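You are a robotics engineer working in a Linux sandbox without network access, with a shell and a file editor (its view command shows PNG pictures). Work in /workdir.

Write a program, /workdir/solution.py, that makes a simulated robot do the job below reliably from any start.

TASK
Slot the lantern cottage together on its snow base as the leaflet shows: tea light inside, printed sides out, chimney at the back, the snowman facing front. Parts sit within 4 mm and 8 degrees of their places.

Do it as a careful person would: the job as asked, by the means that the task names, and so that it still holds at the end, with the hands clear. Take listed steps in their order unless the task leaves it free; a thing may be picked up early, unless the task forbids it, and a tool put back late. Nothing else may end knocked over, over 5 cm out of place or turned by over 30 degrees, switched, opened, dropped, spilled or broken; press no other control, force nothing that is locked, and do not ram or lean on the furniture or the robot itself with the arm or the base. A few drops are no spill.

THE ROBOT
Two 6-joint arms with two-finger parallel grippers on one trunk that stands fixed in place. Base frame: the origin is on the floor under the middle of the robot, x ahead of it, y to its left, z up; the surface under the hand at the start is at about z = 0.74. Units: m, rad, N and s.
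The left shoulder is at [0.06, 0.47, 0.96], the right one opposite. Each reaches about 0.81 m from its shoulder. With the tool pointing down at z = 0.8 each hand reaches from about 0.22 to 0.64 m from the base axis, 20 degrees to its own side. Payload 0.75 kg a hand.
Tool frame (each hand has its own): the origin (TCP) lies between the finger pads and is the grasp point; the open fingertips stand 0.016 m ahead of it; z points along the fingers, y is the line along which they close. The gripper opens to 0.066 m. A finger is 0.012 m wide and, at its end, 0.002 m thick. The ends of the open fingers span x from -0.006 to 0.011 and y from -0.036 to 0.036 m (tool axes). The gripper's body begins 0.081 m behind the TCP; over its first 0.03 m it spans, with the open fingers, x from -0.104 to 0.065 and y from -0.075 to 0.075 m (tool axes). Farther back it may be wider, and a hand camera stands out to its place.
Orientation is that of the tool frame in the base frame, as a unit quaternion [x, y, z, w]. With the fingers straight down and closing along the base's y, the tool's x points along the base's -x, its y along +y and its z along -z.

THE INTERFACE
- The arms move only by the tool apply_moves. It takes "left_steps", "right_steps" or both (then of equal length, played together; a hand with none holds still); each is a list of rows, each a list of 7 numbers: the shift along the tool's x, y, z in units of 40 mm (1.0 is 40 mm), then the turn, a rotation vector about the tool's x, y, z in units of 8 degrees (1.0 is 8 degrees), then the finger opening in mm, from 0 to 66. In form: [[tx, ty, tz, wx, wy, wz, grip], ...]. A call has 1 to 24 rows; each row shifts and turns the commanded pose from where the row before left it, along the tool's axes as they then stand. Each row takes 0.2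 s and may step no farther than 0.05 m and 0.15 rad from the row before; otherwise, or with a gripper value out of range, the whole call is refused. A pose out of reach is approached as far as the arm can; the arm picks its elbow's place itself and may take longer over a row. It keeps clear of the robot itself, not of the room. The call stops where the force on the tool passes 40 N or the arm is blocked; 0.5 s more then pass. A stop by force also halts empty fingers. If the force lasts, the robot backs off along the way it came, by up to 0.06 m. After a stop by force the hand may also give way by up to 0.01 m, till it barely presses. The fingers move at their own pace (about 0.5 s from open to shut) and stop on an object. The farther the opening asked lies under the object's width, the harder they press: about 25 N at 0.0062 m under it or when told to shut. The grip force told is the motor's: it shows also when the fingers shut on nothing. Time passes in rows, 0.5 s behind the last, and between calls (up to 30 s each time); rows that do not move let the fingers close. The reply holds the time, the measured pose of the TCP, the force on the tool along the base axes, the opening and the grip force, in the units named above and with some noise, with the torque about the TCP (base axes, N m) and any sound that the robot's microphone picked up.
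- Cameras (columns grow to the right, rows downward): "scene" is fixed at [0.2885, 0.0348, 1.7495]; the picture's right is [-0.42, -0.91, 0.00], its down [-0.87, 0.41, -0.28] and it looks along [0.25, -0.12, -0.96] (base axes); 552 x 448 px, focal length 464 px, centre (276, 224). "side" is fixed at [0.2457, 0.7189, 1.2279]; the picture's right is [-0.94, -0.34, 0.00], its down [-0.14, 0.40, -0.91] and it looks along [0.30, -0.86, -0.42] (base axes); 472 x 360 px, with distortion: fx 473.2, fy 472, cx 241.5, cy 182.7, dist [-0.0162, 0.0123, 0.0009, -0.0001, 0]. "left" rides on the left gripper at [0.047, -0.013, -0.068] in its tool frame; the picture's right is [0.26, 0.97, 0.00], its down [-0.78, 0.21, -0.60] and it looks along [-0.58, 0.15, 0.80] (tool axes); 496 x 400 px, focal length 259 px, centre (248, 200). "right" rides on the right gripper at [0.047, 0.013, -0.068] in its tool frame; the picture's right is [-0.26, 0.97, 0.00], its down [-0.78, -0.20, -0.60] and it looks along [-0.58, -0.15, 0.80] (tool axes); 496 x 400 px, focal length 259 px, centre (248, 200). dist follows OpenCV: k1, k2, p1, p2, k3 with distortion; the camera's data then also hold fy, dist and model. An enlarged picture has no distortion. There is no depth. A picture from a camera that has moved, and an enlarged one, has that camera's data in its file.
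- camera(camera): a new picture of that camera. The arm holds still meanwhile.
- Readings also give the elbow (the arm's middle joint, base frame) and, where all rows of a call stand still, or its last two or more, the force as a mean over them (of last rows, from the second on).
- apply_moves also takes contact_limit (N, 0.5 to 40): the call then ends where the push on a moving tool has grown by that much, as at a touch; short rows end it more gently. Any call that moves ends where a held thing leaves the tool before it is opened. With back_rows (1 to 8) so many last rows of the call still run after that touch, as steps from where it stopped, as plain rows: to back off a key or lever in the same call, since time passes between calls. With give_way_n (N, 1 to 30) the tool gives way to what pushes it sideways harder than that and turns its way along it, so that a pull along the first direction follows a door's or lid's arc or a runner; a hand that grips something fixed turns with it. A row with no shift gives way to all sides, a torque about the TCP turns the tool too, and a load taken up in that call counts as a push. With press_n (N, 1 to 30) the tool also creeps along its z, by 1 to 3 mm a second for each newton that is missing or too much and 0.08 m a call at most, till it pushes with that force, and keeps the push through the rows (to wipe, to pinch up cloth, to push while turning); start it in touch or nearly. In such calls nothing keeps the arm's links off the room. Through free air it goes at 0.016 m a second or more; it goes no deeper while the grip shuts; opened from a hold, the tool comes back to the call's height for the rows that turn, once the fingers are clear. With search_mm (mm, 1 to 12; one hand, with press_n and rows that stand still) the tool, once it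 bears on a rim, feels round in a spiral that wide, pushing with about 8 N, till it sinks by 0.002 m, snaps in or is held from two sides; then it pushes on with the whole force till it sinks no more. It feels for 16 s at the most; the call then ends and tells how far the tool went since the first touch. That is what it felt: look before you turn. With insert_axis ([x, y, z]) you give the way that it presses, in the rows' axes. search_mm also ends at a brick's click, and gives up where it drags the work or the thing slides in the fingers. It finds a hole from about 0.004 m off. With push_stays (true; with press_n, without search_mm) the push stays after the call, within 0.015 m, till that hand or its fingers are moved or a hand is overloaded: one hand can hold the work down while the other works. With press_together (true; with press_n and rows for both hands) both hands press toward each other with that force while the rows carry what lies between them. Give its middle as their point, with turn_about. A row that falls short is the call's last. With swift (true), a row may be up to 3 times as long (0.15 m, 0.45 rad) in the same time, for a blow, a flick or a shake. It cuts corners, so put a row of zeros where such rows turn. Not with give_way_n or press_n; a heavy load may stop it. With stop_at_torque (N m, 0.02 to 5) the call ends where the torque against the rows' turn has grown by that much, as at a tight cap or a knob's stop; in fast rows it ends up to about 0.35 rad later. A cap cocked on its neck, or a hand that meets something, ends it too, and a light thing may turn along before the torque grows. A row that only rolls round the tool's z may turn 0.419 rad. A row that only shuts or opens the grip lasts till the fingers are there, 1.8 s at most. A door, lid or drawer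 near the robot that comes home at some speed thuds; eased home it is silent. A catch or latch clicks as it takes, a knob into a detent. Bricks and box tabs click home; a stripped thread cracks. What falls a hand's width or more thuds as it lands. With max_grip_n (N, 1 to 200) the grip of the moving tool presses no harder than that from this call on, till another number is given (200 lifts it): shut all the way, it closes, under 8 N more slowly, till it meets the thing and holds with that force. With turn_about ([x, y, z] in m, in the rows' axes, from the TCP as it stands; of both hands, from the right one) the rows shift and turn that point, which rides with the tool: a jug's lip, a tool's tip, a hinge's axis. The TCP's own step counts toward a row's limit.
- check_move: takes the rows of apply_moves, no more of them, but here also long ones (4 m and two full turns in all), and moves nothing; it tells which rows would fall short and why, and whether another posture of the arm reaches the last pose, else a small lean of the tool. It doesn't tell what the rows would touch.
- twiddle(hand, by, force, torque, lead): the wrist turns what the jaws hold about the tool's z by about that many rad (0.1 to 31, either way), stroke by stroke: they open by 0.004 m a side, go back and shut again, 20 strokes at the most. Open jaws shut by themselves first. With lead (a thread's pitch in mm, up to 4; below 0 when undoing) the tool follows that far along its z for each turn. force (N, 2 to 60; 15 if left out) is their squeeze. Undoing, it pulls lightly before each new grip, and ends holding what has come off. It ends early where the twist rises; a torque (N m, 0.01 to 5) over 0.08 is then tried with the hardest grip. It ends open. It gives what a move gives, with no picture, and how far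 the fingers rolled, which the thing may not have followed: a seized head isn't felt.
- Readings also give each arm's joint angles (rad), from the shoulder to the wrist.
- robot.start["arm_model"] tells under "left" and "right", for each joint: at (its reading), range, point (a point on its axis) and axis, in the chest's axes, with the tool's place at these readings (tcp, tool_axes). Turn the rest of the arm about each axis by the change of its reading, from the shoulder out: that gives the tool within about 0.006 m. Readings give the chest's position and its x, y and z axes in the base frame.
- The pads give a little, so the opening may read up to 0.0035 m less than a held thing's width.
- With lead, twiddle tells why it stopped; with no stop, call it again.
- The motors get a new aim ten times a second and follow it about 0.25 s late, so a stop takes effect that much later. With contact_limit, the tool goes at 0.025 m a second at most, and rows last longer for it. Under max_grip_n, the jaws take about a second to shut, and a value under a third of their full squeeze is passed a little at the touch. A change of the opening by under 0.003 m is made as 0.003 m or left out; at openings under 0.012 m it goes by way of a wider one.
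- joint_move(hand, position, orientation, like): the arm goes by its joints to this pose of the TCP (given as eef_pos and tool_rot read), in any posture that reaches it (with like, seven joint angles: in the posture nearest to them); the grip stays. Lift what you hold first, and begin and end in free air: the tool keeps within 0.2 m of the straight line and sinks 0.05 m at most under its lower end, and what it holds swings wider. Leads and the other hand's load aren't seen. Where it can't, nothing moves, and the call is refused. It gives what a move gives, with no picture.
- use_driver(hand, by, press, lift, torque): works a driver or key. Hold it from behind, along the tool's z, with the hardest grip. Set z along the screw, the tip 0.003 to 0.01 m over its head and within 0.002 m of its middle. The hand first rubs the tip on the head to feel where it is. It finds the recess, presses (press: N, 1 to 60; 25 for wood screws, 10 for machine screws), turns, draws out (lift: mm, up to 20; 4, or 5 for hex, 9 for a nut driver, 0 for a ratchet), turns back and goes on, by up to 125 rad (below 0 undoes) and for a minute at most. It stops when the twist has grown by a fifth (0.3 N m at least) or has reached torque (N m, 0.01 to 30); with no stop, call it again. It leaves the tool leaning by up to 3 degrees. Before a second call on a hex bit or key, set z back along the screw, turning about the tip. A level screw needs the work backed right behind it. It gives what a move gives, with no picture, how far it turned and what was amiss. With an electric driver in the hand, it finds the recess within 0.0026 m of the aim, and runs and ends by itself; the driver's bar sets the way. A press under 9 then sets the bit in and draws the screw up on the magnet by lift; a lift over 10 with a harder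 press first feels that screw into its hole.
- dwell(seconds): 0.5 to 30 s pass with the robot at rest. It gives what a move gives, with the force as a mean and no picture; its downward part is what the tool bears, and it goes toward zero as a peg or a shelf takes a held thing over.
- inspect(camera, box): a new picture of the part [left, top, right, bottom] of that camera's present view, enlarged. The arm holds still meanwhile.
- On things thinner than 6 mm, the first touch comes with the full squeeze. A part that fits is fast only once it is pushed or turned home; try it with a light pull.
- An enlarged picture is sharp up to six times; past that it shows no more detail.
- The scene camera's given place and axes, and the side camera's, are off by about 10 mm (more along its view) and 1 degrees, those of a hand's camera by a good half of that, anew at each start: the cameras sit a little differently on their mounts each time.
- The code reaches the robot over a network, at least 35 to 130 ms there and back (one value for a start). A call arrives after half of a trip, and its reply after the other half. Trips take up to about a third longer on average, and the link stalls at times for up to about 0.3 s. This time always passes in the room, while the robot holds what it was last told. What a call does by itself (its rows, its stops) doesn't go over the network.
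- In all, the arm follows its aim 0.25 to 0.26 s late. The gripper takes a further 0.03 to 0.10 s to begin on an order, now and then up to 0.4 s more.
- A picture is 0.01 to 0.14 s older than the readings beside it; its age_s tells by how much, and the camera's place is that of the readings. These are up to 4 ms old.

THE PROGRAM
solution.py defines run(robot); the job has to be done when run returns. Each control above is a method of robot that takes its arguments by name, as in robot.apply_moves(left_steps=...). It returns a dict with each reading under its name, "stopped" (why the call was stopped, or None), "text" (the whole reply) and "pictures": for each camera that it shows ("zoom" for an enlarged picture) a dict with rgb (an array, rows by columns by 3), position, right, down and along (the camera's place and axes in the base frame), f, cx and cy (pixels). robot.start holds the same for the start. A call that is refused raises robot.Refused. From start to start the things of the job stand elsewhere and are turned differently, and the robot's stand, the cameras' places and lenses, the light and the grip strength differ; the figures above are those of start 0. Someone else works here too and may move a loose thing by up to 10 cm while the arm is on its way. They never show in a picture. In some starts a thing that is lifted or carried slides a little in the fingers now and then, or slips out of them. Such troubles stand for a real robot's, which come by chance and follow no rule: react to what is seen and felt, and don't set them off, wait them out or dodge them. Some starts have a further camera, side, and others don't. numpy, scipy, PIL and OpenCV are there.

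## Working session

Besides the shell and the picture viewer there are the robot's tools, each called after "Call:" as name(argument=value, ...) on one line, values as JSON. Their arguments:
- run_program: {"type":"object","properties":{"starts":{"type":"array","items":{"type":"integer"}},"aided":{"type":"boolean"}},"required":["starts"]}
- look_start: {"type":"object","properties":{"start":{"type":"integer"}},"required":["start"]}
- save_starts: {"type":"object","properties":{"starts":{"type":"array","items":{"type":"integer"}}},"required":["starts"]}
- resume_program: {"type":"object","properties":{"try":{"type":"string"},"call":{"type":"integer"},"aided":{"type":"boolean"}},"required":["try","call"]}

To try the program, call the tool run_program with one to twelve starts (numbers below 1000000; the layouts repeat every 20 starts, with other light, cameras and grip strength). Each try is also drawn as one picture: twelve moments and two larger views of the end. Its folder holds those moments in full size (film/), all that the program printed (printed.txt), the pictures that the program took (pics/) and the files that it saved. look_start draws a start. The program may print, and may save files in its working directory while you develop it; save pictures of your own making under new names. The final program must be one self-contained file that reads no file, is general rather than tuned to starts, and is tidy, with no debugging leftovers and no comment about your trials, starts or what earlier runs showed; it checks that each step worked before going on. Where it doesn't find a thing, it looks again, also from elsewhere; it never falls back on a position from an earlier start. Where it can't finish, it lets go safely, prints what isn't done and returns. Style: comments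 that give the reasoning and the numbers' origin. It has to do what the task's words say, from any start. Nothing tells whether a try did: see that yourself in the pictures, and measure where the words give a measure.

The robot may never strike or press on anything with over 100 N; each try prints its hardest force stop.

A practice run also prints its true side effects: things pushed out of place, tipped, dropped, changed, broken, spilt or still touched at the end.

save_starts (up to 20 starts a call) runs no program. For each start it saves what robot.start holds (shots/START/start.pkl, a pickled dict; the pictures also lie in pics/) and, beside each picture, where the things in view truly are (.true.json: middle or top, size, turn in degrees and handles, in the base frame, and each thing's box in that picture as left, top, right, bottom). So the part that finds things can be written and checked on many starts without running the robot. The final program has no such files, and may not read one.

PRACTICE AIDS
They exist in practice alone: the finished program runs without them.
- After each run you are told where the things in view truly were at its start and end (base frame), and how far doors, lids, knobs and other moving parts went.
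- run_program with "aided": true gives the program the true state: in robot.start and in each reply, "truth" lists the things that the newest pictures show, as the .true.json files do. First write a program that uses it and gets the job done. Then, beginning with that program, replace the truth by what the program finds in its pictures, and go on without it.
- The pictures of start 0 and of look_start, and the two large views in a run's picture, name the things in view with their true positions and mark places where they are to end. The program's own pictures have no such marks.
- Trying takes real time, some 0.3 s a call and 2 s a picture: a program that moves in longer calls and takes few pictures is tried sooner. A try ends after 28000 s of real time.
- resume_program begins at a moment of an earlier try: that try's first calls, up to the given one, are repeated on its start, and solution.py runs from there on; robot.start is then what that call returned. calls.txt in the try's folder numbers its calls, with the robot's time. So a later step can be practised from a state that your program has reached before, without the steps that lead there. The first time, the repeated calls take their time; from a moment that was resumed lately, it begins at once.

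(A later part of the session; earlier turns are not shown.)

```bash
cd /workdir; cat dev/p7_scene.py
```

```text
# ---------------------------------------------------------------------------------------------
# What is known of the scene, and how pictures keep it up to date.
# ---------------------------------------------------------------------------------------------

BOARD_Z = 750.0  # the table at 740 mm and the board's 10 mm; the fits refine it
FLAT = [1, 1, 0.05, 0.05, 0.05, 1]  # the freedom of a thing that lies on a level surface
SLOTTED = [0.5, 0.5, 0.3, 0.3, 1.5, 0.5]  # and the play of a plate in a slot: mm and degrees
SLANT = 4.4  # a 3 mm plate in its 3.6 mm slot stands upright, or has tipped this far to either side


def pointing_down(x, y, z, yaw):
    return shift(x, y, z) @ turn(Z_AXIS, yaw) @ turn(Y_AXIS, 180)


def find_board(shots):
    """The board's rough pose in the base frame: the blue field with the white base in it."""
    pitch, corner = 5, np.array([-100.0, -900.0])
    grid = np.stack(np.meshgrid(np.arange(240), np.arange(360), indexing="ij"), -1) * pitch + corner
    ground = np.concatenate([grid, np.full((*grid.shape[:2], 1), BOARD_Z)], -1)
    votes = np.zeros(grid.shape[:2], np.float32)
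    for data in shots:
        picture = Picture(data, Node(camera_pose(data)))
        points = apply(inverse(picture.camera.pose), ground)
        uv = picture.pixel(np.where(points[..., 2:] > 1, points, [1e3, 1e3, 1]))
        colours = sample(picture.smoothed(1.0), uv)
        told = picture.inside(uv) & (colours.max(-1) > 60)  # the black robot tells nothing
        wood = np.percentile(features(picture.smoothed(1.0))[..., 1], 90)  # the blue lies 0.65 under it
        votes += np.where(features(colours)[..., 1] < wood - 0.5, 1, -1) * told
    span = np.stack(np.meshgrid(*[np.arange(-90, 91) * pitch] * 2, indexing="ij"), -1)
    best = []
    for yaw in range(-30, 31, 3):
        own = span @ turn(Z_AXIS, yaw)[:2, :2]
        beyond = np.maximum(BOARD_LOW - own, own - BOARD_HIGH).max(-1)
        blue = (beyond < 0) & (np.abs(own) > (75, 122)).any(-1)
        scores = cv2.filter2D(votes, -1, np.where(blue, 1, -0.6 * (beyond < 30)).astype(np.float32),
                              borderType=cv2.BORDER_CONSTANT)
        best.append((scores.max(), yaw, *grid.reshape(-1, 2)[scores.argmax()]))
    score, yaw, x, y = max(best)
    return shift(x, y, BOARD_Z) @ turn(Z_AXIS, yaw) if score > 1500 else None  # 6000 cells are blue


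def unlikeness(error):
    """The size of a difference of features, capped; being darker counts little, as shadows do that."""
    weighted = error * np.where(error[..., :1] < 0, [0.35, 1, 1], [0.7, 1, 1])
    return np.minimum(np.linalg.norm(weighted, axis=-1), 0.5)


def on_board(points, margin=0):
    return ((points[..., :2] > BOARD_LOW - margin) & (points[..., :2] < BOARD_HIGH + margin)).all(-1)


class Part(Node):
    """A part of the kit.

    goals: its poses on its support, any of which will do. gates: the heights over the goal at
    which it meets a slot or a rim on the way down. grips: the hand's poses in its own frame.
    width: its size between the fingers.
    """

    def __init__(self, name, shape, support, goals, gates, grips, width):
        super().__init__(shape=shape, name=name)
        self.support, self.goals, self.gates, self.grips = support, goals, gates, grips
        self.width = width
        self.opening, self.release = width + 22, width + 12  # to come at it, and to leave it in a tight place
        self.corners = shape.edges().reshape(-1, 3)
        self.middle = (self.corners.min(0) + self.corners.max(0)) / 2
        self.radius = np.ptp(self.corners, axis=0).mean() / 2
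        self.rack = None  # its pose in its rack, if it has one
        self.rests = []  # for a loose part, the ways in which it may lie on a level surface
        self.spread = np.diag(np.square(SLOTTED))  # the covariance of its pose as last seen
        self.slant = 0.0  # how far it is to lean toward its printed side for the time being
        self.known = self.placed = False

    def grounded(self, pose):
        return shift(z=-apply(pose, self.corners)[:, 2].min()) @ pose

    def may_rest(self, pose, yaws):
        self.rests += [turn(Z_AXIS, yaw) @ self.grounded(pose) for yaw in yaws]

    def freedom(self, mm, degrees):
        """The covariance of a loose part's pose: it lies level unless it may lean on the board's edge."""
        points = apply(self.pose, self.corners)
        level = on_board(points).all() or not on_board(points, 10).any()
        sigmas = np.multiply(FLAT if level else 1.3, [mm, mm, mm, degrees, degrees, degrees])
        carry = adjoint(frame(self.pose[:3, :3].T, self.middle))
        return carry @ np.diag(sigmas ** 2) @ carry.T

    def stances(self):
        """The poses that it may have taken by now without leaving its place."""
        if self.rests:
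            return [self.pose]
        upright = self.pose @ turn(Y_AXIS, np.arcsin(self.pose[2, 0]) / DEG)
        return [upright @ turn(Y_AXIS, lean) for lean in (0, SLANT, -SLANT)]

    def footing(self):
        """Where its support belongs, also if that isn't there yet."""
        support = self.support
        return support.footing() @ support.goals[0] if isinstance(support, Part) else support.world()

    def error(self):
        """The shift of its middle and its turn to the nearest of its places in the leaflet."""
        places = [self.footing() @ goal @ turn(Y_AXIS, -self.slant) for goal in self.goals]
        gaps = [gap_between(self.world() @ shift(*self.middle), place @ shift(*self.middle)) for place in places]
        return min(gaps, key=lambda gap: np.linalg.norm(gap[3:]))


def make_parts(base):
    parts = {}

    def add(name, *more):
        parts[name] = Part(name, *more)
        return parts[name]

    def around(pose, step):
        return [pose @ turn(Z_AXIS, yaw) for yaw in range(0, 360, step)]

    def plate(name, support, goals, gates, depth):
        shape = plate_shape(name)
        # The fingertips reach so deep from its top. Leaning a little keeps the hand off the house.
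        grips = [shift(z=shape.edges()[..., 2].max() - depth) @ turn(X_AXIS, lean) @ pointing_down(0, 0, FINGERTIP, yaw)
                 for lean in (0, 15, -15) for yaw in (90, -90)]
        part = add(name, shape, support, goals, gates, grips, 3)
        part.pose = part.rack = shift(*RACKS[name][:2], RACK_TOP if name in SLOTS else 3)
        part.known = True

    def slotted(name, depth):
        x, y, yaw = SLOTS[name]
        plate(name, base, [shift(x, y, BASE_TOP) @ turn(Z_AXIS, yaw)], [TAB], depth)

    # They are listed in the leaflet's order.
    light = add("tea light", tea_light_shape(), base, around(shift(RING_X, 0, BASE_TOP), 15), [4],
                around(pointing_down(0, 0, 7 + FINGERTIP, 0), 30), 36)
    light.may_rest(np.eye(4), [0])
    for name, depth in (("door gable", 30), ("back gable", 30), ("right wall", 22), ("left wall", 22)):
        slotted(name, depth)
    roof = add("roof", roof_shape(), base, [shift(RING_X, 0, BASE_TOP + 54)], [4],
               around(pointing_down(1, 0, 48 + FINGERTIP, 0), 180), 3)
    roof.may_rest(np.eye(4), range(0, 360, 20))
    # The chimney may lie in any way, so the hand may lean from its axis by up to nearly a half turn.
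    grips = [side @ shift(z=height) @ turn(Y_AXIS, lean) @ pointing_down(0, 0, FINGERTIP - depth, roll)
             for lean, height, depth in ((0, 10, 6), (55, 12.5, 4.5), (70, 12.5, 5), (90, 12.5, 6), (145, 10, 4.5))
             for side in around(np.eye(4), 90) for roll in (0, 180)[:1 + (lean > 0)]]
    chimney = add("chimney", chimney_shape(), roof, around(shift(SOCKET_X, 0, SOCKET_TOP), 90), [PEG], grips, 16)
    chimney.rack = shift(*CHIMNEY_RACK, RACK_TOP)
    for lean, yaws in ((0, (0, 30, 60)), (180, (0, 30, 60)), (90, range(0, 360, 30))):
        chimney.may_rest(turn(Y_AXIS, lean), yaws)
    slotted("tall fir foot", 20)
    slotted("short fir foot", 17)
    for size in ("tall", "short"):
        outline = OUTLINES[size + " fir foot"]
        plate(size + " fir top", parts[size + " fir foot"], [turn(Z_AXIS, a) for a in (90, -90)],
              [outline[-3][1], outline[-1][1]], 30)
    slotted("snowman", 23)
    slotted("fence", 16)
    return parts


class Scene:
    def __init__(self, rig):
        self.rig, self.robot, self.reckoner = rig, rig.robot, rig.reckoner
        self.board, self.base = Node(shape=board_shape()), Node(shape=base_shape())
        self.parts = make_parts(self.base)

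    def things(self):
        return [self.board, self.base] + [part for part in self.parts.values() if part.known]

    def bodies(self, viewer=None):
        hands = [node for arm in self.rig.arms for node in arm.tips + arm.roots + [arm.wrist] * (arm is not viewer)]
        return self.things() + hands

    def snap(self, arm, point=None, zoom=1):
        """A picture of a hand's camera, enlarged around a point of the board's frame if one is given."""
        if zoom == 1:
            return Picture(self.robot.camera(camera=arm.side)["pictures"][arm.side], arm.camera)
        view = Picture(self.robot.start["pictures"][arm.side], arm.camera)
        half = view.size / (2 * zoom)
        middle = np.clip(view.project(point), half, view.size - half)
        box = [int(round(v)) for v in (*(middle - half), *(middle + half))]
        return Picture(self.robot.inspect(camera=arm.side, box=box)["pictures"]["zoom"], arm.camera)

    def calibrate(self, arm):
        """Finds how the camera sits relative to the fingers, from their edges at three openings."""
        spread, mount = np.diag(np.square([5, 5, 6, 0.7, 0.7, 0.7])), arm.camera.pose
        guesses = sorted(itertools.product((0, -9, 9), repeat=3), key=np.linalg.norm)
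        for tip in arm.tips:
            tip.sharp = True
        for opening, zoom, reaches in ((66, 1, (24, 14, 8, 4, 3)), (36, 2.2, (14, 7, 4)), (12, 2.6, (12, 6, 4))):
            arm.set_grip(opening)
            picture = self.snap(arm, arm.hand.pose[:3, 3], zoom).without_colours()
            results = []
            for guess in guesses:
                arm.camera.pose = mount @ shift(*guess)
                fit = Fit([picture], arm.tips + arm.roots, {arm.camera: spread}, reaches, {arm.camera: mount})
                results.append((fit.support()[0], arm.camera.pose, fit.spread(arm.camera)))
                if results[-1][0] > 0.85:
                    break
            share, mount, spread = max(results, key=lambda result: result[0])
            arm.camera.pose, guesses = mount, guesses[:1]
        for tip in arm.tips:
            tip.sharp = False
        arm.grip = 66
        return share > 0.6

    def register(self, arm, picture):
        """Fits the hand and the base to a picture. False if too few edges are where they should be."""
        expectation = self.reckoner.expect(arm)
        free = {arm.hand: expectation[2], self.base: np.multiply(FLAT, [0.4, 0.4, 1, 1, 1, 0.15])}
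        prior, mount = {node: node.pose.copy() for node in free}, arm.camera.pose.copy()
        bodies = self.bodies(arm)
        fixed = [body for body in self.things() if not body.rides_on(arm.hand)]
        sigmas = np.sqrt(np.diag(expectation[2]))
        doubt = 2.5 * picture.f * (sigmas[:2].max() / arm.camera.world()[2, 3] + sigmas[3:].max() * DEG)  # px
        near = int(6 + picture.f / 130)
        best, poses, least = None, prior, 0.5
        for search in (doubt, 2 * doubt + 2 * near):
            if search > 1.3 * near:
                roll = 2 * sigmas[5] + 1
                picture.aim_camera(bodies, int(min(search, 110)), np.linspace(-roll, roll, 2 * int(roll / 2) + 1)
                                   if roll > 2 else (0,))
                arm.hand.pose, arm.camera.pose = arm.camera.world() @ inverse(mount), mount.copy()
            rounds = (2 * near,) * int(search > 4 * near) + (near, near // 2 + 1, 3)
            fit = Fit([picture], bodies, free, rounds, prior)
            share, hits = fit.support(fixed)
            if share > least and hits > 10:
                best, poses, least = fit, {node: node.pose for node in free}, share + 0.05
            for node in free:
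                node.pose = prior[node].copy()
            if least > 0.72:
                break
        for node in free:
            node.pose = poses[node]
        if best:
            change = to_six(inverse(prior[arm.hand]) @ arm.hand.pose)
            self.reckoner.learn(arm, expectation, change, best.spread(arm.hand))
        return best is not None

    def look(self, arm, point=None, zoom=1):
        """Takes a picture and fits the hand to it; if that fails, the whole view, and then with more doubt."""
        for attempt in range(3):
            picture = self.snap(arm, point, 1 if attempt else zoom)
            if self.register(arm, picture):
                return picture
            if attempt or zoom == 1:
                self.reckoner.doubt_board(6, 1)
        raise Trouble("the board isn't seen where it should be")

    def scenery(self, arm, part):
        """All but this part, as things that only hide it or stand behind it."""
        return [Node(body.world(), None, body.shape, sharp=False) for body in self.bodies(arm) if body is not part]

    def measure(self, picture, arm, part, guesses, spread):
        """Fits a part from each guess of its pose and keeps the best. Returns its support."""
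        bodies, near, results = self.scenery(arm, part) + [part], int(6 + picture.f / 130), []
        for guess in guesses:
            part.pose = guess
            share, hits = Fit([picture], bodies, {part: spread}, (near, near // 2 + 1, 3)).support()
            results.append((share * np.sqrt(hits) * (1 if results else 1.1), share, hits, part.pose))
        _, share, hits, part.pose = max(results, key=lambda result: result[0])
        return share, hits

    def examine(self, arm, part, guesses, spread, point=None, zoom=1):
        """Places the hand by all else in a new picture, and then measures the part in it."""
        part.sharp = False
        try:
            picture = self.look(arm, point, zoom)
        finally:
            part.sharp = True
        return self.measure(picture, arm, part, guesses, spread)

    def strangers(self, picture, arm, radius):
        """Places around the board where the picture shows something that no model explains.

        Returns them, the likeliest first, with the picture's colour cast.
        """
        error, owners = picture.misfit(self.bodies(arm))
        pixels = np.stack(np.meshgrid(*[np.arange(n, dtype=float) for n in picture.size]), -1)
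        ground = picture.at_height(pixels, 0.5 * radius)
        near = ((ground[..., :2] > BOARD_LOW - 58) & (ground[..., :2] < BOARD_HIGH + [0, 90])).all(-1)
        near &= cv2.dilate((owners >= len(self.things())).astype(np.uint8), np.ones((25, 25), np.uint8)) == 0
        odd, cast = np.zeros(near.shape, np.uint8), np.zeros(3)
        for index in (-1, 1, 0):  # the table, the base and the board, each against its own usual look
            own = near & (owners == index)
            if own.sum() > 500:
                cast = np.median(error[own], axis=0)
                odd[own] = unlikeness(error[own] - cast) > 0.22
        size = radius * picture.f / picture.camera.world()[2, 3]
        odd = cv2.morphologyEx(odd, cv2.MORPH_OPEN, np.ones((5, 5), np.uint8))  # thinner streaks are edges
        heat, places = cv2.GaussianBlur(odd.astype(np.float32), (0, 0), 0.6 * size), []
        while heat.max() > 0.22 and len(places) < 4:
            v, u = np.unravel_index(heat.argmax(), heat.shape)
            places.append(ground[v, u])
            cv2.circle(heat, (int(u), int(v)), int(2.5 * size), 0, -1)
        return places, cast

    def identify(self, picture, arm, part, place, cast):
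        """Tries each way in which the part may rest near a place. True if the best explains the picture."""
        size = part.radius * picture.f / picture.camera.world()[2, 3]
        picture, others = picture.around(place, 3.5 * size + 10), self.scenery(arm, part)
        without = unlikeness(picture.misfit(others, cast)[0])
        results = []

        def rate(freedom, favour=1.0):
            fit = Fit([picture], others + [part], {part: freedom}, (int(0.2 * size) + 4, int(0.1 * size) + 3, 4, 3))
            error, owners = picture.misfit(others + [part], cast)
            gain = (without - unlikeness(error))[owners == len(others)].sum() / (np.pi * size ** 2)
            share, hits = fit.support()
            results.append((favour * gain * share * (hits > 12), share, part.pose, fit.spread(part)))

        def lay(rest, point):
            middle = apply(rest, part.middle)
            seen = picture.at_height(picture.project(point), middle[2])
            floor = 0 if on_board(seen) else TABLE_Z
            seen = picture.at_height(picture.project(point), middle[2] + floor)
            part.pose = shift(*(seen - middle)[:2], floor) @ rest
            return seen[2]

        before = part.pose
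        if part.rack is not None and np.linalg.norm(place - part.rack[:3, 3]) < 25:
            part.pose = part.rack
            rate(SLOTTED, 1.3)  # it would look much the same standing where the rack is, but can't
        for rest in part.rests:
            height = lay(rest, place)
            marks = [mark for mark in picture.marks([self.board, part]) if mark[0] is part]
            if marks:
                move, _, centre = picture.best_shift(marks, int(0.8 * size))
                ends = picture.at_height(np.array([centre, centre + move]), height)
                part.pose = shift(*(ends[1] - ends[0])) @ part.pose
                rate(part.freedom(4, 8))
        # Some of its ways look much alike, so all get a try where the edges fitted best.
        _, share, pose, _ = max(results + [(0, 0, None, None)], key=lambda result: result[1])
        if share > 0.55 and len(part.rests) > 1:
            for rest in part.rests:
                lay(rest, apply(pose, part.middle))
                rate(part.freedom(4, 8))
        score, share, pose, spread = max(results + [(0, 0, None, None)], key=lambda result: result[0])
        part.known = score > 0.025 and share > 0.55
        part.pose, part.spread = (pose, spread) if part.known else (before, part.spread)
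        return part.known

    def search(self, picture, arm, part):
        places, cast = self.strangers(picture, arm, part.radius)
        return any(self.identify(picture, arm, part, place, cast) for place in places)

    def obstacles(self, ignore=()):
        """A search tree of the surfaces that stand up from the board."""
        points = np.concatenate([apply(body.world(), body.shape.points()) for body in self.things()
                                 if body not in ignore])
        return cKDTree(points[points[:, 2] > 1])

    def hull(self, arm, opening, held=()):
        """Points on the gripper and on what it holds, in its own frame."""
        points = [arm.wrist.shape.points(10)] + [apply(part.pose, part.shape.points()) for part in held]
        for sign, tip, root in zip((1, -1), arm.tips, arm.roots):
            points += [node.shape.points() + (0, sign * opening / 2, 0) for node in (tip, root)]
        return np.concatenate(points)


def room(tree, pose, points, enough=25):
    """How far the points of a body in this pose keep from the obstacles, up to enough."""
    return min(tree.query(apply(pose, points), distance_upper_bound=enough)[0].min(), enough)


def headroom(pose, points):
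    """How far the points of a body in this pose keep above the board and the table."""
    points = apply(pose, points)
    return (points[:, 2] - np.where(on_board(points, 2), 0, TABLE_Z)).min()
```

```bash
cd /workdir; cat dev/p8_skills.py
```

```text
# ---------------------------------------------------------------------------------------------
# Handling the parts.
# ---------------------------------------------------------------------------------------------

MARGIN = 17.0  # kept from everything on the way: the readings' errors and the arm's lag
HOVER = 3.0  # over a slot's mouth for the last look


class Hands:
    def __init__(self, scene):
        self.scene, self.rig = scene, scene.rig

    def held(self, arm):
        return [part for part in self.scene.parts.values() if part.parent is arm.hand]

    def route(self, arm, joints, goal, hull, tree, margin):
        """A way that rises as far as the things on it demand, swings over and comes down to the goal, or None."""
        reckoner = self.rig.reckoner
        here = reckoner.hand_at(arm, joints)

        def clear(posture):
            pose = reckoner.hand_at(arm, posture)
            return headroom(pose, hull) > margin + 5 and room(tree, pose, hull, margin + 1) > margin

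        rises = range(0, 260, 15)
        starts = {up: reckoner.joints_for(arm, shift(z=up) @ here, joints) for up in rises}
        ends = {up: arm.posture(shift(z=up) @ goal) for up in rises}
        starts, ends = ({up: posture for up, posture in own.items() if posture is not None and clear(posture)}
                        for own in (starts, ends))
        shares = np.linspace(0, 1, 33)[1:-1][np.argsort(np.arange(1, 32) % 4 > 0, kind="stable")]  # coarse ones first
        for up, down in sorted(itertools.product(starts, ends), key=lambda pair: sum(pair) + 0.2 * max(pair)):
            if all(clear(starts[up] + (ends[down] - starts[up]) * share) for share in shares):
                path = arm.line(shift(z=up) @ here, start=joints) if up else [joints]
                path += arm.swing(path[-1], ends[down])[1:]
                return path + (arm.line(goal, start=path[-1])[1:] if down else [])
        return None

    def travel(self, arm, goal):
        held = self.held(arm)
        tree, hull = self.scene.obstacles(held), self.scene.hull(arm, max(arm.opening, arm.grip), held)
        for margin in (MARGIN, 0.6 * MARGIN):
            path = self.route(arm, arm.joints, goal, hull, tree, margin)
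            if path:
                return arm.follow(path)
        raise Trouble(f"there is no clear way for the {arm.side} arm")

    def park(self, arm):
        """Out to its own side, where it hides nothing and the other arm has room."""
        spot = inverse(self.rig.reckoner.board) @ pointing_down(300, arm.link.shoulder[1] * 0.95, BOARD_Z + 230, 0)
        if np.linalg.norm(gap_between(arm.hand.pose, spot)[:3]) > 40:
            self.travel(arm, spot)

    def make_way(self, arm, goal):
        """Parks the other arm if this one is to work near it."""
        other = self.rig.arms[1 - arm.index]
        if (other.hand.pose[1, 3] - goal[1, 3]) * np.sign(other.link.shoulder[1]) < 270:
            self.park(other)

    def vantage(self, arm, point, height):
        """A pose from which the camera sees a point 15 degrees off straight down, clear of the fingers."""
        for lower in (0, 30, 60):
            for yaw in (0, 30, -30, 60, -60, 90, -90):
                pose = pointing_down(*point[:2], height - lower, yaw) @ shift(0.28 * (height - lower + 68) - 47)
                if arm.posture(pose) is not None:
                    return pose
        return None

    def view(self, point, height=250, arms=None):
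        """Brings the nearer camera over a point of the board. Returns its arm, or None if out of reach."""
        world = apply(self.rig.reckoner.board, [*point[:2], 0])
        for arm in arms or sorted(self.rig.arms, key=lambda arm: np.linalg.norm(arm.link.shoulder - world)):
            pose = self.vantage(arm, point, height)
            if pose is not None:
                self.make_way(arm, pose)
                arm.grip = 66
                self.travel(arm, pose)
                return arm
        return None

    def find(self, part):
        """Looks for a loose part, first where it was last known to be and then ever farther off."""
        small = part.radius < 15
        last = apply(part.pose, part.middle) * (1, 1, 0)
        grid = [np.array([x, y, 0.0]) for x in (-150, -20, 90) for y in np.linspace(-300, 300, 5 if small else 3)]
        spots, aimed = [last] + sorted(grid, key=lambda spot: np.linalg.norm(spot - last)), False
        part.known = False
        while spots:
            spot = spots.pop(0)
            arm = self.view(spot)
            if arm is None:
                continue
            picture = self.scene.look(arm)
            if small:
                picture = self.scene.snap(arm, spot, 2.3)
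            if self.scene.search(picture, arm, part):
                if aimed or picture.inside(picture.project(apply(part.pose, part.corners)), -5).all():
                    return
                spots.insert(0, apply(part.pose, part.middle))  # the border cuts it off: aim at it
                part.known, aimed = False, True
        raise Trouble(f"the {part.name} is nowhere to be seen")

    def choose(self, arm, part, targets, lift):
        """The grip and the target that the arm reaches with the most room around the gripper, or None."""
        tree, wrist = self.scene.obstacles([part]), arm.wrist.shape.points()
        hulls = self.scene.hull(arm, part.opening), self.scene.hull(arm, part.release)

        def rating(pose, hull, rise, least):
            """None if the hand can't be there."""
            fingers = min(room(tree, pose, hull, 12), 12 if headroom(pose, hull) > 0 else -1)
            body = min(room(tree, pose, wrist), headroom(pose, wrist))
            if fingers < least or body < 7:
                return None
            postures = [arm.posture(shift(z=up) @ pose) for up in (0, rise)]
            if any(joints is None for joints in postures):
                return None
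            strain = 0.02 * abs(postures[0][5]) + 0.04 * abs(postures[0][3]) + 25 * (1 + pose[2, 2])
            return fingers + min(body, 15) + 0.2 * body - strain

        options = []
        for grip in part.grips:
            first = rating(part.world() @ grip, hulls[0], 60, 1) if (part.world() @ grip)[2, 2] < -0.75 else None
            if first is not None:
                for target in targets:
                    last = rating(target @ grip, hulls[1], lift, 0) if (target @ grip)[2, 2] < 0.1 else None
                    if last is not None:
                        options.append((first + last, len(options), grip, target))
        for _, _, grip, target in sorted(options, reverse=True)[:8]:
            load = np.r_[self.scene.hull(arm, part.width), apply(inverse(grip), part.shape.points())]
            if self.route(arm, arm.posture(part.world() @ grip), shift(z=lift) @ target @ grip, load, tree, MARGIN):
                return grip, target
        return None

    def grasp(self, arm, part, grip):
        """Comes over a part, looks how it stands by now, and shuts the fingers on it."""
        self.make_way(arm, part.world())
        arm.grip = part.opening
        self.travel(arm, part.world() @ grip @ shift(z=-45))
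        before = part.pose
        spread = part.spread + (part.freedom(1.5, 2) if part.rests else 0)
        if self.scene.examine(arm, part, part.stances(), spread)[0] < 0.45:
            part.pose = before
            raise Lost(f"the {part.name} isn't where it was")
        goal = part.world() @ grip
        arm.follow(arm.line(goal, 10))
        miss = gap_between(arm.hand.pose, goal)
        if np.abs(miss[:2]).max() > 1.8 or abs(miss[2]) > 2.5:
            arm.settle(np.zeros(3), goal[:3, 3], 1.4, 3)
        arm.set_grip(0)
        part.attach(arm.hand)
        # The pads square it up and centre it; it keeps what they leave free.
        part.pose = to_pose(to_six(part.pose @ grip) * [1, 0, 1, 0, 1, 0]) @ inverse(grip)
        part.placed = False

    def take(self, arm, part, grip):
        self.grasp(arm, part, grip)
        arm.follow(arm.line(shift(z=30) @ arm.hand.pose, 8))
        self.check_hold(arm, part, fresh=True)

    def check_hold(self, arm, part, point=None, zoom=1, fresh=False):
        """Measures the held part. It may slide and turn between the pads; across them it stays as first seen."""
        carry = adjoint(inverse(part.pose))
        sigmas = [1.5, 0.3, 2, 0.4, 1.5, 0.5] if fresh else [1.5, 0.1, 3, 0.1, 2, 0.1]
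        guesses = [shift(*arm.hand.pose[2, :3] * -slid) @ part.pose for slid in (0, 6)]
        share, hits = self.scene.examine(arm, part, guesses, carry @ np.diag(np.square(sigmas)) @ carry.T, point, zoom)
        # The opening tells of a wide part; a plate is no thicker than the pads give.
        if not (abs(arm.opening - part.width + 1.5) < 3.5 if part.width > 6 else share > 0.35 or hits > 14):
            raise Lost(f"the {part.name} isn't in the hand")

    def let_go(self, arm, part):
        arm.relax()
        arm.set_grip(part.release)
        part.attach(None)
        arm.follow(arm.line(shift(z=50) @ arm.hand.pose, 14))

    def lower(self, arm, part, point, floor, reach):
        """Sinks the held part until a point of the hand is at the floor or stalls. True if within reach of it."""
        def left():
            return apply(arm.hand.pose, point)[2] - floor

        owed = 0.0  # commanded but not gone, which presses with about 1.5 N a mm
        while left() > 1 and owed < (3 if left() < reach else 7.5):
            before = left()
            step = min(before + 1.5, 9 if owed < 3 else 3)
            arm.sink(point, step)
            owed = max(owed + step - (before - left()), 0)
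        return left() < reach

    def seat(self, arm, part, target):
        """Lowers the held part through its gates until it sits at the target, and lets go."""
        def above(height):
            return shift(z=height) @ target @ inverse(part.pose)

        self.make_way(arm, target)
        entry = max(part.gates[0], GABLE[1][1] * ("wall" in part.name))  # a wall must first pass the gables
        self.travel(arm, above(entry + 13))
        self.check_hold(arm, part)
        path = arm.line(above(entry + HOVER + 3), 6)
        if entry > part.gates[0]:
            path += arm.line(above(part.gates[0] + HOVER + 3), 8, path[-1])[1:]
        arm.follow(path)
        for gate, stop in zip(part.gates, [gate + HOVER + 3 for gate in part.gates[1:]] + [0]):
            # The point that meets the gate first: the end of a tab, or a fir top's slit.
            lead = np.array([0, 0, max(part.corners[:, 2].min(), -gate)])
            for offset in ((0, 0), (0, 0), (0, 1.3), (0, -1.3), (1, 0), (-1, 0), (0, 2.6), (0, -2.6)):
                self.check_hold(arm, part, apply(target, lead + gate * Z_AXIS), 1 if part.name == "roof" else 2.5)
                point = apply(part.pose, lead)
                arm.settle(point, apply(target, lead + (*offset, gate + HOVER)), 0.6)
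                if self.lower(arm, part, point, apply(target, lead)[2] + stop, 0.55 * (gate - stop)):
                    break
                arm.follow(arm.line(above(gate + HOVER + 4), 4), learn=False)
            else:
                raise Trouble(f"the {part.name} doesn't go in")
        self.stand(arm, part, target)

    def stand(self, arm, part, target):
        """Lets go of a part that sits at the target; a plate that isn't as it should lean is tipped so first."""
        target = target @ turn(Y_AXIS, -part.slant)
        if not part.rests and abs(to_six(inverse(target) @ part.world())[4]) > 1.2:
            lifted = shift(z=part.world()[2, 3] - target[2, 3] + 0.5)
            arm.follow(arm.line(lifted @ target @ inverse(part.pose), 3), learn=False)
        self.let_go(arm, part)
        part.pose, part.spread = target, np.diag(np.square(SLOTTED))

    def set_down(self, arm, part, target):
        """Puts the held part down on a free place of the board."""
        self.make_way(arm, target)
        self.travel(arm, shift(z=20) @ target @ inverse(part.pose))
        self.check_hold(arm, part)
        arm.follow(arm.line(shift(z=5) @ target @ inverse(part.pose), 6))
        self.lower(arm, part, np.zeros(3), arm.hand.pose[2, 3] - headroom(part.world(), part.corners), 3)
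        self.let_go(arm, part)
        part.spread = part.freedom(2, 3)

    def rack_grip(self, arm, move):
        """Where this hand holds the board while it slides: at one of the racks, clear of the parts."""
        options, hull = [], self.scene.hull(arm, 30)
        everything = self.scene.obstacles([self.scene.board])
        for name, (x, y, width) in RACKS.items():
            if y * arm.link.shoulder[1] < 0:
                continue
            part = self.scene.parts[name]
            others = everything if part.placed else self.scene.obstacles([self.scene.board, part])
            for yaw, lean in itertools.product((90, -90), (0, 12, 24)):
                tips = shift(x, y + np.sign(y) * width / 4 * (lean > 0), 4) @ turn(X_AXIS, -lean * np.sign(y))
                grip = tips @ pointing_down(0, 0, FINGERTIP, yaw)
                postures = [arm.posture(place @ grip @ shift(z=-back))
                            for place in (np.eye(4), move) for back in (0, 90)]
                if all(joints is not None for joints in postures):
                    space = min(room(others, grip, hull), room(everything, grip, arm.wrist.shape.points()), 18)
                    # Racks far apart steer best, and near the board's middle line they twist it least.
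                    liking = abs(y) / 40 - abs(x + 20) / 50 - lean / 8 - abs(postures[0][5]) / 100
                    if space > 4:
                        options.append((space + liking, len(options), grip))
        if not options:
            raise Trouble(f"the {arm.side} hand reaches no rack to slide the board by")
        return max(options)[2]

    def slide(self, goal):
        """Slides the board to a pose in the base frame, with a rack in each hand."""
        reckoner, arms = self.rig.reckoner, self.rig.arms
        grips = {arm: self.rack_grip(arm, inverse(reckoner.board) @ goal) for arm in arms}
        for arm in sorted(arms, key=lambda arm: abs(arm.hand.pose[1, 3])):  # the one over the middle first
            arm.grip = 32
            self.travel(arm, grips[arm] @ shift(z=-75))
            self.scene.look(arm)
        self.rig.together({arm: arm.line(grips[arm] @ shift(z=-12), 14) for arm in arms})
        self.rig.together({arm: arm.line(grips[arm], 4) for arm in arms})
        self.rig.set_grips(0)
        holds = {arm: arm.hand.pose.copy() for arm in arms}

        def moved():
            """How the board has moved, as the fingertips tell."""
            (a, b), (c, d) = ([apply(pose, [0, 0, FINGERTIP - 5]) for pose in poses]
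                              for poses in (holds.values(), [arm.hand.pose for arm in arms]))
            rot = turn(Z_AXIS, wrap(heading(d - c) - heading(b - a)))
            return shift(*((c + d) / 2 - apply(rot, (a + b) / 2))[:2]) @ rot

        # The soft joints trail their aims under the board's drag, so each leg leads by what the last lacked.
        whole = gap_between(np.eye(4), inverse(reckoner.board) @ goal) * [1, 1, 0, 0, 0, 1]
        legs = int(np.linalg.norm(whole[:2]) / 80) + 1
        leads = {arm: arm.sag.copy() for arm in arms}
        paths = {arm: [arm.joints] for arm in arms}
        try:
            for leg in range(legs + 2):
                shares = np.linspace(min(leg / legs, 1), min((leg + 1) / legs, 1), 8 if leg < legs else 4)[1:]
                rows = {}
                for arm in arms:
                    path = paths[arm] = paths[arm][-1:]
                    for share in shares:
                        path.append(reckoner.joints_for(arm, to_pose(whole * share) @ holds[arm], path[-1]))
                        if path[-1] is None:
                            raise Trouble(f"the {arm.side} arm can't follow the board")
                    before = arm.lag()
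                    rows[arm] = arm.rows_to([arm.link.forward(joints + before + (leads[arm] - before) * min(k / 3, 1))[0]
                                             for k, joints in enumerate(path) if k])
                self.rig.play(rows)
                for arm in arms:
                    leads[arm] = arm.sag + np.clip(leads[arm] - arm.sag + 0.6 * (paths[arm][-1] - arm.joints), -6, 6)
                if leg >= legs - 1 and np.abs(to_six(moved()) - whole).max() < 6:
                    break
        finally:
            self.rig.play({arm: arm.rows_to([arm.link.forward(arm.joints + arm.sag)[0]] * 2) for arm in arms})
            reckoner.board = reckoner.board @ moved()
            reckoner.doubt_board(4, 0.7)
            self.rig.set_grips(32)
            self.rig.together({arm: arm.line(arm.hand.pose @ shift(z=-85), 16) for arm in arms})
        for arm in arms:
            self.scene.look(arm)
```

```bash
cd /workdir; cat dev/p9_job.py; cat dev/hooks.py; cat dev/mock.py
```

```text
# ---------------------------------------------------------------------------------------------
# The job. Neither arm reaches both its racks and the far slots with the tool upright, so the
# board is slid toward the arm at work, and back to its place at the end.
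# ---------------------------------------------------------------------------------------------

HOUSE = ("tea light", "door gable", "back gable", "right wall", "left wall", "roof", "chimney")
GARDEN = ("tall fir foot", "short fir foot", "tall fir top", "short fir top", "snowman", "fence")
LOOSE = {"roof": (-110, 230), "tea light": (-110, 170), "chimney": (-135, -80)}  # where to look first


class Job:
    def __init__(self, robot, board):
        self.rig = Rig(robot, board)
        self.scene = Scene(self.rig)
        self.hands, self.parts = Hands(self.scene), self.scene.parts
        self.home = None  # where the board was found

    def survey(self):
        """Calibrates both cameras, and finds the board's exact place and the loose parts."""
        for name, spot in LOOSE.items():
            self.parts[name].pose = shift(*spot)
        for arm, spot in ((self.rig.left, (-125, 200)), (self.rig.right, (-135, -90))):
            for height in (250, 200):
                self.hands.view(spot, height, [arm])
                if self.scene.calibrate(arm):
                    break
            else:
                raise Trouble(f"the {arm.side} fingers aren't seen")
            picture = self.scene.look(arm)
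            if arm is self.rig.right:
                picture = self.scene.snap(arm, [*spot, 0], 2.3)
            for name in ("roof", "tea light") if arm is self.rig.left else ("chimney",):
                self.scene.search(picture, arm, self.parts[name])
        self.home = self.rig.reckoner.board.copy()
        for name in LOOSE:
            if not self.parts[name].known:
                self.hands.find(self.parts[name])

    def free_places(self, part):
        """Sets of poses in which a loose part can be put down on the board, the nearest first."""
        tree, lean = self.scene.obstacles([part]), part.pose[2, 2]
        # Upright parts stay so. An upturned chimney is let go tipped over so far that it falls on its side.
        rest = part.grounded(turn(Y_AXIS, 0 if lean > 0.7 else 90 if lean > -0.7 else 110))
        spots = itertools.product((-120, -105, -90), range(-290, 291, 20))
        for x, y in sorted(spots, key=lambda spot: np.linalg.norm(spot - part.pose[:2, 3])):
            poses = [shift(x, y) @ turn(Z_AXIS, yaw) @ rest @ turn(Z_AXIS, roll)
                     for yaw in range(0, 360, 90) for roll in range(0, 360, 90 if lean < 0.7 else 360)]
            yield [pose for pose in poses if on_board(apply(pose, part.corners), -8).all()
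                   and room(tree, pose, part.shape.points()) > 16]

    def gather(self, part):
        """Brings a loose part that touches the table or stands on its head onto the board, to ride along."""
        for _ in range(5):
            if not part.known:
                self.hands.find(part)
            if apply(part.pose, part.corners)[:, 2].min() > -4 and part.pose[2, 2] > -0.7:
                return
            world = apply(self.rig.reckoner.board, part.pose[:3, 3])
            arms = sorted(self.rig.arms, key=lambda arm: np.linalg.norm(arm.link.shoulder - world))
            plans = ((arm, self.hands.choose(arm, part, poses, 40))
                     for poses in self.free_places(part) if poses for arm in arms)
            arm, (grip, target) = next((plan for plan in plans if plan[1]), (None, (None, None)))
            if arm is None:
                raise Trouble(f"no hand can put the {part.name} on the board")
            try:
                self.hands.take(arm, part, grip)
                self.hands.set_down(arm, part, target)
            except Lost:
                self.give_up_hold(arm, part)
            part.known = False
        raise Trouble(f"the {part.name} doesn't stay on the board")

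    def give_up_hold(self, arm, part):
        if part.parent is arm.hand:
            arm.set_grip(part.opening)
            part.attach(None)
        part.known = False

    def bring_board(self, arm, names, height):
        """Slides the board as little as will let the arm carry these parts at this height of its tool."""
        parts = [self.parts[name] for name in names if not self.parts[name].placed]
        spots = np.array([pose[:3, 3] for part in parts for pose in (part.pose, part.footing() @ part.goals[0])])
        reach = np.sqrt(STRETCH ** 2 - (BOARD_Z + height + 200 - arm.link.shoulder[2]) ** 2) - 8

        def excess(board):
            return np.linalg.norm((apply(board, spots) - arm.link.shoulder)[:, :2], axis=1).max() - reach

        if excess(self.rig.reckoner.board) > 4:
            # The leaflet stands just behind the board, which may overhang the table's front by a fifth.
            places = [shift(-pull, aside) @ self.home for pull in range(20, 116, 5) for aside in range(-240, 251, 5)
                      if pull == 20 or self.home[0, 3] - pull >= 395]
            self.hands.slide(min(places, key=lambda place: 50 * max(excess(place), 0)
                                 + np.linalg.norm(place[:2, 3] - self.home[:2, 3])))

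    def install(self, arm, part):
        for _ in range(4):
            if part.rests:
                self.gather(part)
            plan = self.hands.choose(arm, part, [part.support.world() @ goal for goal in part.goals], part.gates[0] + 25)
            if plan is None:
                raise Trouble(f"the {arm.side} arm can't bring the {part.name} to its place")
            try:
                self.hands.take(arm, part, plan[0])
                self.hands.seat(arm, part, plan[1])
            except Lost:
                if not part.rests:
                    raise
                self.give_up_hold(arm, part)
                continue
            if self.sits(arm, part):
                return
        raise Trouble(f"the {part.name} doesn't stay in its place")

    def set_upright(self, arm, part):
        """Tips a gable that has been leaning out of the walls' way against them."""
        part.slant, target = 0.0, part.footing() @ part.goals[0]
        for _ in range(3):
            plan = self.hands.choose(arm, part, [target], 0)
            if plan is None:
                break
            self.hands.grasp(arm, part, plan[0])
            self.hands.stand(arm, part, target)
            if self.sits(arm, part):
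                return
        raise Trouble(f"the {part.name} doesn't stand upright")

    def sits(self, arm, part):
        """Looks whether a part is in its place, well within the task's 4 mm and 8 degrees."""
        share, _ = self.scene.examine(arm, part, part.stances(), [1, 1, 1, 1.5, 1.5, 1.5])
        error = part.error()
        limit = 2.2 if "gable" in part.name else 3.3  # the gables decide where walls and roof fit
        part.placed = (share > 0.4 and np.linalg.norm(error[:3]) < limit
                       and np.linalg.norm(error[3:] * [1, 1, part.name != "tea light"]) < 6)
        return part.placed

    def work(self):
        self.survey()
        for name in LOOSE:
            self.gather(self.parts[name])
        gables = [self.parts[name] for name in HOUSE[1:3]]
        for gable in gables:
            gable.slant = SLANT  # upright, they would leave a wall only 1 mm at each end
        for arm, names, height in ((self.rig.left, HOUSE, 190), (self.rig.right, GARDEN, 240)):
            self.bring_board(arm, names, height)
            for name in names:
                if name == "roof":
                    for gable in gables:
                        self.set_upright(arm, gable)
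                self.install(arm, self.parts[name])

    def finish(self):
        # A little short of where it lay, so that it can't run into the leaflet's stand.
        self.hands.slide(shift(-15) @ self.home)
        for arm in self.rig.arms:
            self.hands.park(arm)


def run(robot):
    job = Job(robot, find_board(robot.start["pictures"].values()))
    job.work()
    job.finish()

# ===== development hooks =====
import pickle, copy, traceback, time, os, builtins
np.set_printoptions(precision=1,suppress=True,linewidth=200)
TIMES={}; LOG=[]; CALLS=[0]; NOW=[0]; TR=[]; BRIEF=[]; JOB=[None]; TRUTH=[None]
def tr(*a): TR.append(' '.join(map(str,a)))
def brief(*a): tr('***',*a); BRIEF.append(f'c{CALLS[0]} '+' '.join(map(str,a)))
def _overlay(pic,fit):
    im=np.ascontiguousarray(pic.rgb).copy()
    for m in fit.matches:
        if m[0] is pic:
            uv=pic.traced(*m[1:4])[1]; miss=fit.misses(*m[:5])[2]
            for u,e,s in zip(uv,miss,m[5]):
                cv2.circle(im,tuple(np.rint(u).astype(int)),1,(0,255,0) if abs(e)<1.5 and s>.25 else (255,0,255),-1)
    return im
def _state(scene):
    return dict(reck=copy.deepcopy(scene.reckoner.__dict__),base=scene.base.pose.copy(),
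      parts={n:(p.pose.copy(),p.parent.name if p.parent else None,p.known,p.placed,p.spread.copy()) for n,p in scene.parts.items()},
      arms={a.side:dict(joints=a.joints.copy(),hand=a.hand.pose.copy(),mount=a.camera.pose.copy(),opening=a.opening,aim=a.aim.copy(),sag=a.sag.copy(),grip=a.grip,reading=a.reading.copy()) for a in scene.rig.arms})
_Fit=Fit; LAST=[None]
class Fit(_Fit):
    def __init__(s,*a,**k): _Fit.__init__(s,*a,**k); LAST[0]=s
def _log(scene,arm,picture,st,im,**k):
    LOG.append(dict(side=arm.side,pic=dict(rgb=picture.rgb,f=picture.f,cx=picture.centre[0]+.5,cy=picture.centre[1]+.5),state=st,after=_state(scene),overlay=im,call=CALLS[0],truth=TRUTH[0],home=JOB[0].home if JOB[0] else None,**k)); return len(LOG)-1
_reg=Scene.register
def _register(self,arm,picture):
    st=_state(self); before=arm.hand.pose.copy(); ok=_reg(self,arm,picture); f=LAST[0]
    i=_log(self,arm,picture,st,_overlay(picture,f),ok=ok,blunt=[n for n,p in self.parts.items() if not p.sharp])
    fx=[b for b in self.things() if not b.rides_on(arm.hand)]
    tr(f'  #{i} c{CALLS[0]} {arm.side[0]} z{picture.f/259.2:.1f}','ok' if ok else 'FAIL','%.2f/%d'%f.support(fx),'dh',to_six(inverse(before)@arm.hand.pose))
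    if not ok: brief('regfail',i)
    return ok
Scene.register=_register
_meas=Scene.measure
def _measure(self,picture,arm,part,guesses,spread):
    before=part.pose.copy(); r=_meas(self,picture,arm,part,guesses,spread); e=LOG[-1]
    e['measure']=dict(part=part.name,guesses=guesses,spread=spread); e['after']=_state(self)
    for b,pl,w,s in picture.marks(self.bodies(arm)):
        if b is part:
            _,uv,nm=picture.traced(b,pl,w); off,sc=picture.seek(uv,nm,s,3)
            for u,o,q in zip(uv,off,sc): cv2.circle(e['overlay'],tuple(np.rint(u).astype(int)),1,(0,255,255) if abs(o)<1.5 and q>.25 else (255,128,0),-1)
    TR[-1]+=' | '+part.name+' %.2f/%d '%r+str(to_six(inverse(before)@part.pose))
    return r
Scene.measure=_measure
_search=Scene.search
def _search2(self,picture,arm,part):
    st=_state(self); r=_search(self,picture,arm,part); im=np.ascontiguousarray(picture.rgb).copy()
    if r:
        for b,pl,w,s in picture.marks(self.bodies(arm),4):
            if b is part:
                for u in picture.traced(b,pl,w)[1]: cv2.circle(im,tuple(np.rint(u).astype(int)),1,(255,255,0),-1)
    i=_log(self,arm,picture,st,im); tr(f'  #{i} c{CALLS[0]} search',part.name,r,apply(part.pose,part.middle),part.pose[:3,2].round(2).tolist(),round(heading(part.pose[:3,0]))); return r
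Scene.search=_search2
def _trace(cls,name,show=lambda s,a,r:'',before=None):
    old=getattr(cls,name)
    def new(self,*a,**k):
        if before: tr(f'{name} c{CALLS[0]} t{NOW[0]:.0f}',before(self,a))
        try: r=old(self,*a,**k)
        except Trouble as e:
            if not hasattr(e,'told'): e.told=1; brief(name,'TROUBLE',e)
            raise
        if show: tr(f'  {name} c{CALLS[0]}',show(self,a,r))
        return r
    setattr(cls,name,new)
_settle=Arm.settle
def _settle2(s,point,place,*a,**k):
    ms=[]; f=s.follow
    def g(*x,**y): f(*x,**y); ms.append(place-apply(s.hand.pose,point))
    s.follow=g
    try: r=_settle(s,point,place,*a,**k)
    finally: del s.follow
    tr(f'  settle c{CALLS[0]}',r,*ms); return r
Arm.settle=_settle2
_trace(Arm,'sink',lambda s,a,r:f'{a[1]:.1f} -> {apply(s.hand.pose,a[0])} F {s.force}')
_trace(Arm,'set_grip',lambda s,a,r:f'{s.side[0]} {a[0]} -> {s.opening:.1f}')
_trace(Hands,'travel',lambda s,a,r:f'{a[0].side[0]} to {a[1][:3,3]} err {gap_between(a[1],a[0].hand.pose)} t{NOW[0]:.0f}')
_trace(Hands,'grasp',None,lambda s,a:a[1].name+' lean %.0f'%(np.arccos(-(a[1].world()@a[2])[2,2])/DEG))
_trace(Hands,'seat',None,lambda s,a:a[1].name+f' {a[2][:3,3]}')
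_trace(Hands,'set_down',None,lambda s,a:a[1].name+f' {a[2][:3,3]}')
_trace(Hands,'let_go',None,lambda s,a:f'err {a[1].error()}')
_trace(Hands,'find',None,lambda s,a:a[0].name)
_trace(Hands,'slide',lambda s,a,r:f'board {to_six(s.rig.reckoner.board)}',lambda s,a:f'{to_six(a[0])}')
_trace(Scene,'calibrate',lambda s,a,r:f'{r} {a[0].camera.pose[:3,3]}')
_trace(Job,'sits',lambda s,a,r:f'{a[1].name} {r} {a[1].error()}')
_init=Job.__init__
def _init2(s,*a): _init(s,*a); JOB[0]=s; tr('board',to_six(s.rig.reckoner.board))
Job.__init__=_init2
class Counted:
    def __init__(s,robot): s._r=robot; s.start=robot.start; s.Refused=robot.Refused
    def __getattr__(s,n):
        f=getattr(s._r,n)
        def g(**k):
            CALLS[0]+=1; t=time.time(); r=f(**k); TIMES[n]=TIMES.get(n,0)+time.time()-t; NOW[0]=r.get('t',NOW[0])
            if r.get('truth'): TRUTH[0]=r['truth']
            if r.get('stopped'): brief('STOPPED',r['stopped'])
            snd=[l for l in r['text'].split('\n') if 'sound' in l.lower() or 'heard' in l.lower()]
            if snd: brief('SOUND',snd)
            return r
        return g
_run=run
def run(robot):
    t=time.time(); t0=time.process_time()
    try: _run(Counted(robot))
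    except Exception as e: tr(traceback.format_exc()); brief('EXC',repr(e))
    pickle.dump(LOG,open('log.pkl','wb')); open('trace.txt','w').write('\n'.join(TR)+'\n')
    print('; '.join(BRIEF)[-600:])
    print({k:int(v) for k,v in TIMES.items()},'placed',sum(p.placed for p in JOB[0].parts.values()),'real',int(time.time()-t),'cpu',int(time.process_time()-t0),'sim',int(NOW[0]),'calls',CALLS[0],'pics',len(LOG))
import sys,os,json,glob,pickle
src=open('/workdir/solution.py').read(); exec(compile(src,'solution.py','exec'))
BASES={0:(570,-40),1:(420,-40),2:(470,-90),3:(520,-40),7:(520,-140),10:(470,-140),13:(520,-40),18:(520,-40),14:(470,-90),16:(470,-90),15:(520,-90),17:(570,-40),19:(420,-90)}
def CUR(): return [l for l in ['- - - -']+TR if l[:4] in('gras','seat','slid','set_','- - ')][-1].split(' ',3)[3][:14]
class Refused(Exception): pass
class Mock:
    Refused=Refused
    def __init__(s,i):
        s.start=pickle.load(open(f'/workdir/shots/{i}/start.pkl','rb')); s.start.pop('truth',None); b=BASES.get(i,(470,-40)); s.t=0
        s.rig=Rig(s,shift(*b,750)); s.sc=Scene(s.rig); P=s.sc.parts; T={}; s.worst={}
        for f in glob.glob(f'/workdir/shots/{i}/pics/*.true.json'):
            for t in json.load(open(f))['things']: T[t['name']]=t
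        for n,m in(('battery tea light','tea light'),('snowy roof','roof'),('chimney','chimney')):
            t=T[n]; p=P[m]; p.known=True; c=np.array(t['centre'])*1000-[*b,750]; rot=turn(Z_AXIS,t['yaw']+90)
            if m=='roof': rot=turn(Y_AXIS,-t['tilt'])@rot
            if m=='chimney': rot=turn(Z_AXIS,{11:90,18:-14}.get(i,t['yaw']))@turn(Y_AXIS,{11:-90,18:-108}.get(i,t['tilt']))
            p.pose=shift(*c)@rot@shift(*-p.middle)
        s.aq={a:a.joints.copy() for a in s.rig.arms}; s.holding=None
    def reply(s):
        r=dict(t=s.t,stopped=None,text='')
        for a in s.rig.arms:
            T=a.link.forward(a.joints)[0]; q=np.zeros(7); q[a.link.used]=a.joints*DEG
            r.update({a.side+'_eef_pos':T[:3,3]/1000,a.side+'_tool_rot':Rotation.from_matrix(T[:3,:3]).as_quat(),a.side+'_joint angles':q,a.side+'_opening':a.opening/1000,a.side+'_contact_force':[0,0,0]})
        return r
    def apply_moves(s,left_steps=None,right_steps=None):
        n=len(left_steps or right_steps); assert 1<=n<=24; s.t+=.2*n+.6; P=s.sc.parts
        old={a:a.link.forward(a.joints)[0] for a in s.rig.arms}; sliding=all(12<a.opening<17 and a.grip==0 for a in s.rig.arms)
        for a,rows in zip(s.rig.arms,(left_steps,right_steps)):
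            held=[p for p in P.values() if p.parent is a.hand]; tree=s.sc.obstacles(held) if rows else None
            for row in rows or []:
                six=np.multiply(row[:6],[40,40,40,8,8,8]); assert np.linalg.norm(six[:3])<=50 and np.linalg.norm(six[3:])<=8.59,six
                a.aim=a.aim@to_pose(six); q=a.link.solve(a.aim,s.aq[a]); assert q is not None,'unreachable'
                assert ((q>a.link.limits[:,0])&(q<a.link.limits[:,1])).all(),q
                s.aq[a]=q; a.joints=np.clip(a.joints,q-a.sag-FRICTION,q-a.sag+FRICTION); a.hand.pose=s.rig.reckoner.hand_at(a,a.joints); a.grip=row[6]
                if not sliding:
                    w=min(room(tree,a.hand.pose,a.wrist.shape.points()),headroom(a.hand.pose,a.wrist.shape.points()))
                    if w<12: s.worst[CUR()]=min(s.worst.get(CUR(),99),int(w))
            if not rows or sliding and a.grip==0: continue
            if a.grip>0:
                for p in held:
                    p.attach(None)
                    e=p.error()
                    if np.abs(e[:3]).max()<4: p.pose=shift(z=max(e[2],0))@p.pose
                    elif p.name=='chimney' and -.7<p.pose[2,2]<-.1: p.pose=shift(*p.pose[:2,3])@p.grounded(turn(Z_AXIS,heading(p.pose[:3,2]))@turn(Y_AXIS,90))
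                    elif p.rests and p.pose[2,3]<10 and on_board(p.pose[:3,3]): p.pose=p.grounded(p.pose)
                a.opening=a.grip
            elif not held:
                d={p:np.linalg.norm(apply(inverse(a.hand.pose)@p.pose,p.shape.points())-[0,0,8],axis=1).min() for p in P.values()}; p=min(d,key=d.get)
                if apply(a.hand.pose,[0,0,16])[2]<10 and p.name not in('tea light','chimney') or d[p]>14: a.opening=15
                else: p.attach(a.hand); a.opening={'tea light':35,'chimney':11.9}.get(p.name,2.5); a.opening+=6*(p.name=='chimney')
            for sg,t in zip((1,-1),a.tips): t.pose=shift(y=sg*a.opening/2)
        if sliding:
            d=np.mean([apply(a.link.forward(a.joints)[0],[0,0,11])-apply(old[a],[0,0,11]) for a in s.rig.arms],0); s.rig.reckoner.board=shift(*d[:2])@s.rig.reckoner.board
            for a in s.rig.arms: a.hand.pose=s.rig.reckoner.hand_at(a,a.joints)
        l,r=s.rig.arms; g=np.linalg.norm(l.hand.pose[:2,3]-r.hand.pose[:2,3])
        if g<230: s.worst['hands%d'%CALLS[0]]=round(g)
        return s.reply()
    def shot(s,side,box=None):
        a=s.rig.arms[side=='right']; d=dict(s.start['pictures'][side])
        if box: z=496/(box[2]-box[0]); d.update(f=d['f']*z,cx=(d['cx']-box[0])*z,cy=(d['cy']-box[1])*z)
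        ids,o,p,c=Picture(d,a.camera).draw(s.sc.bodies(a)); d['rgb']=c[ids].clip(0,255).astype('u1'); return d
    def camera(s,camera): return dict(text='',pictures={camera:s.shot(camera)})
    def inspect(s,camera,box): return dict(text='',pictures={'zoom':s.shot(camera,box)})
i=int(sys.argv[1]); os.makedirs(f'/workdir/runs/mock{i}_',exist_ok=True); os.chdir(f'/workdir/runs/mock{i}_'); m=Mock(i); run(m)
print('layout',i,'sim',int(m.t),'close',m.worst,'maxerr',np.max([np.abs(p.error()) for p in m.sc.parts.values()],0),[l.split('[')[1][:16] for l in TR if l.startswith('slide')])
```

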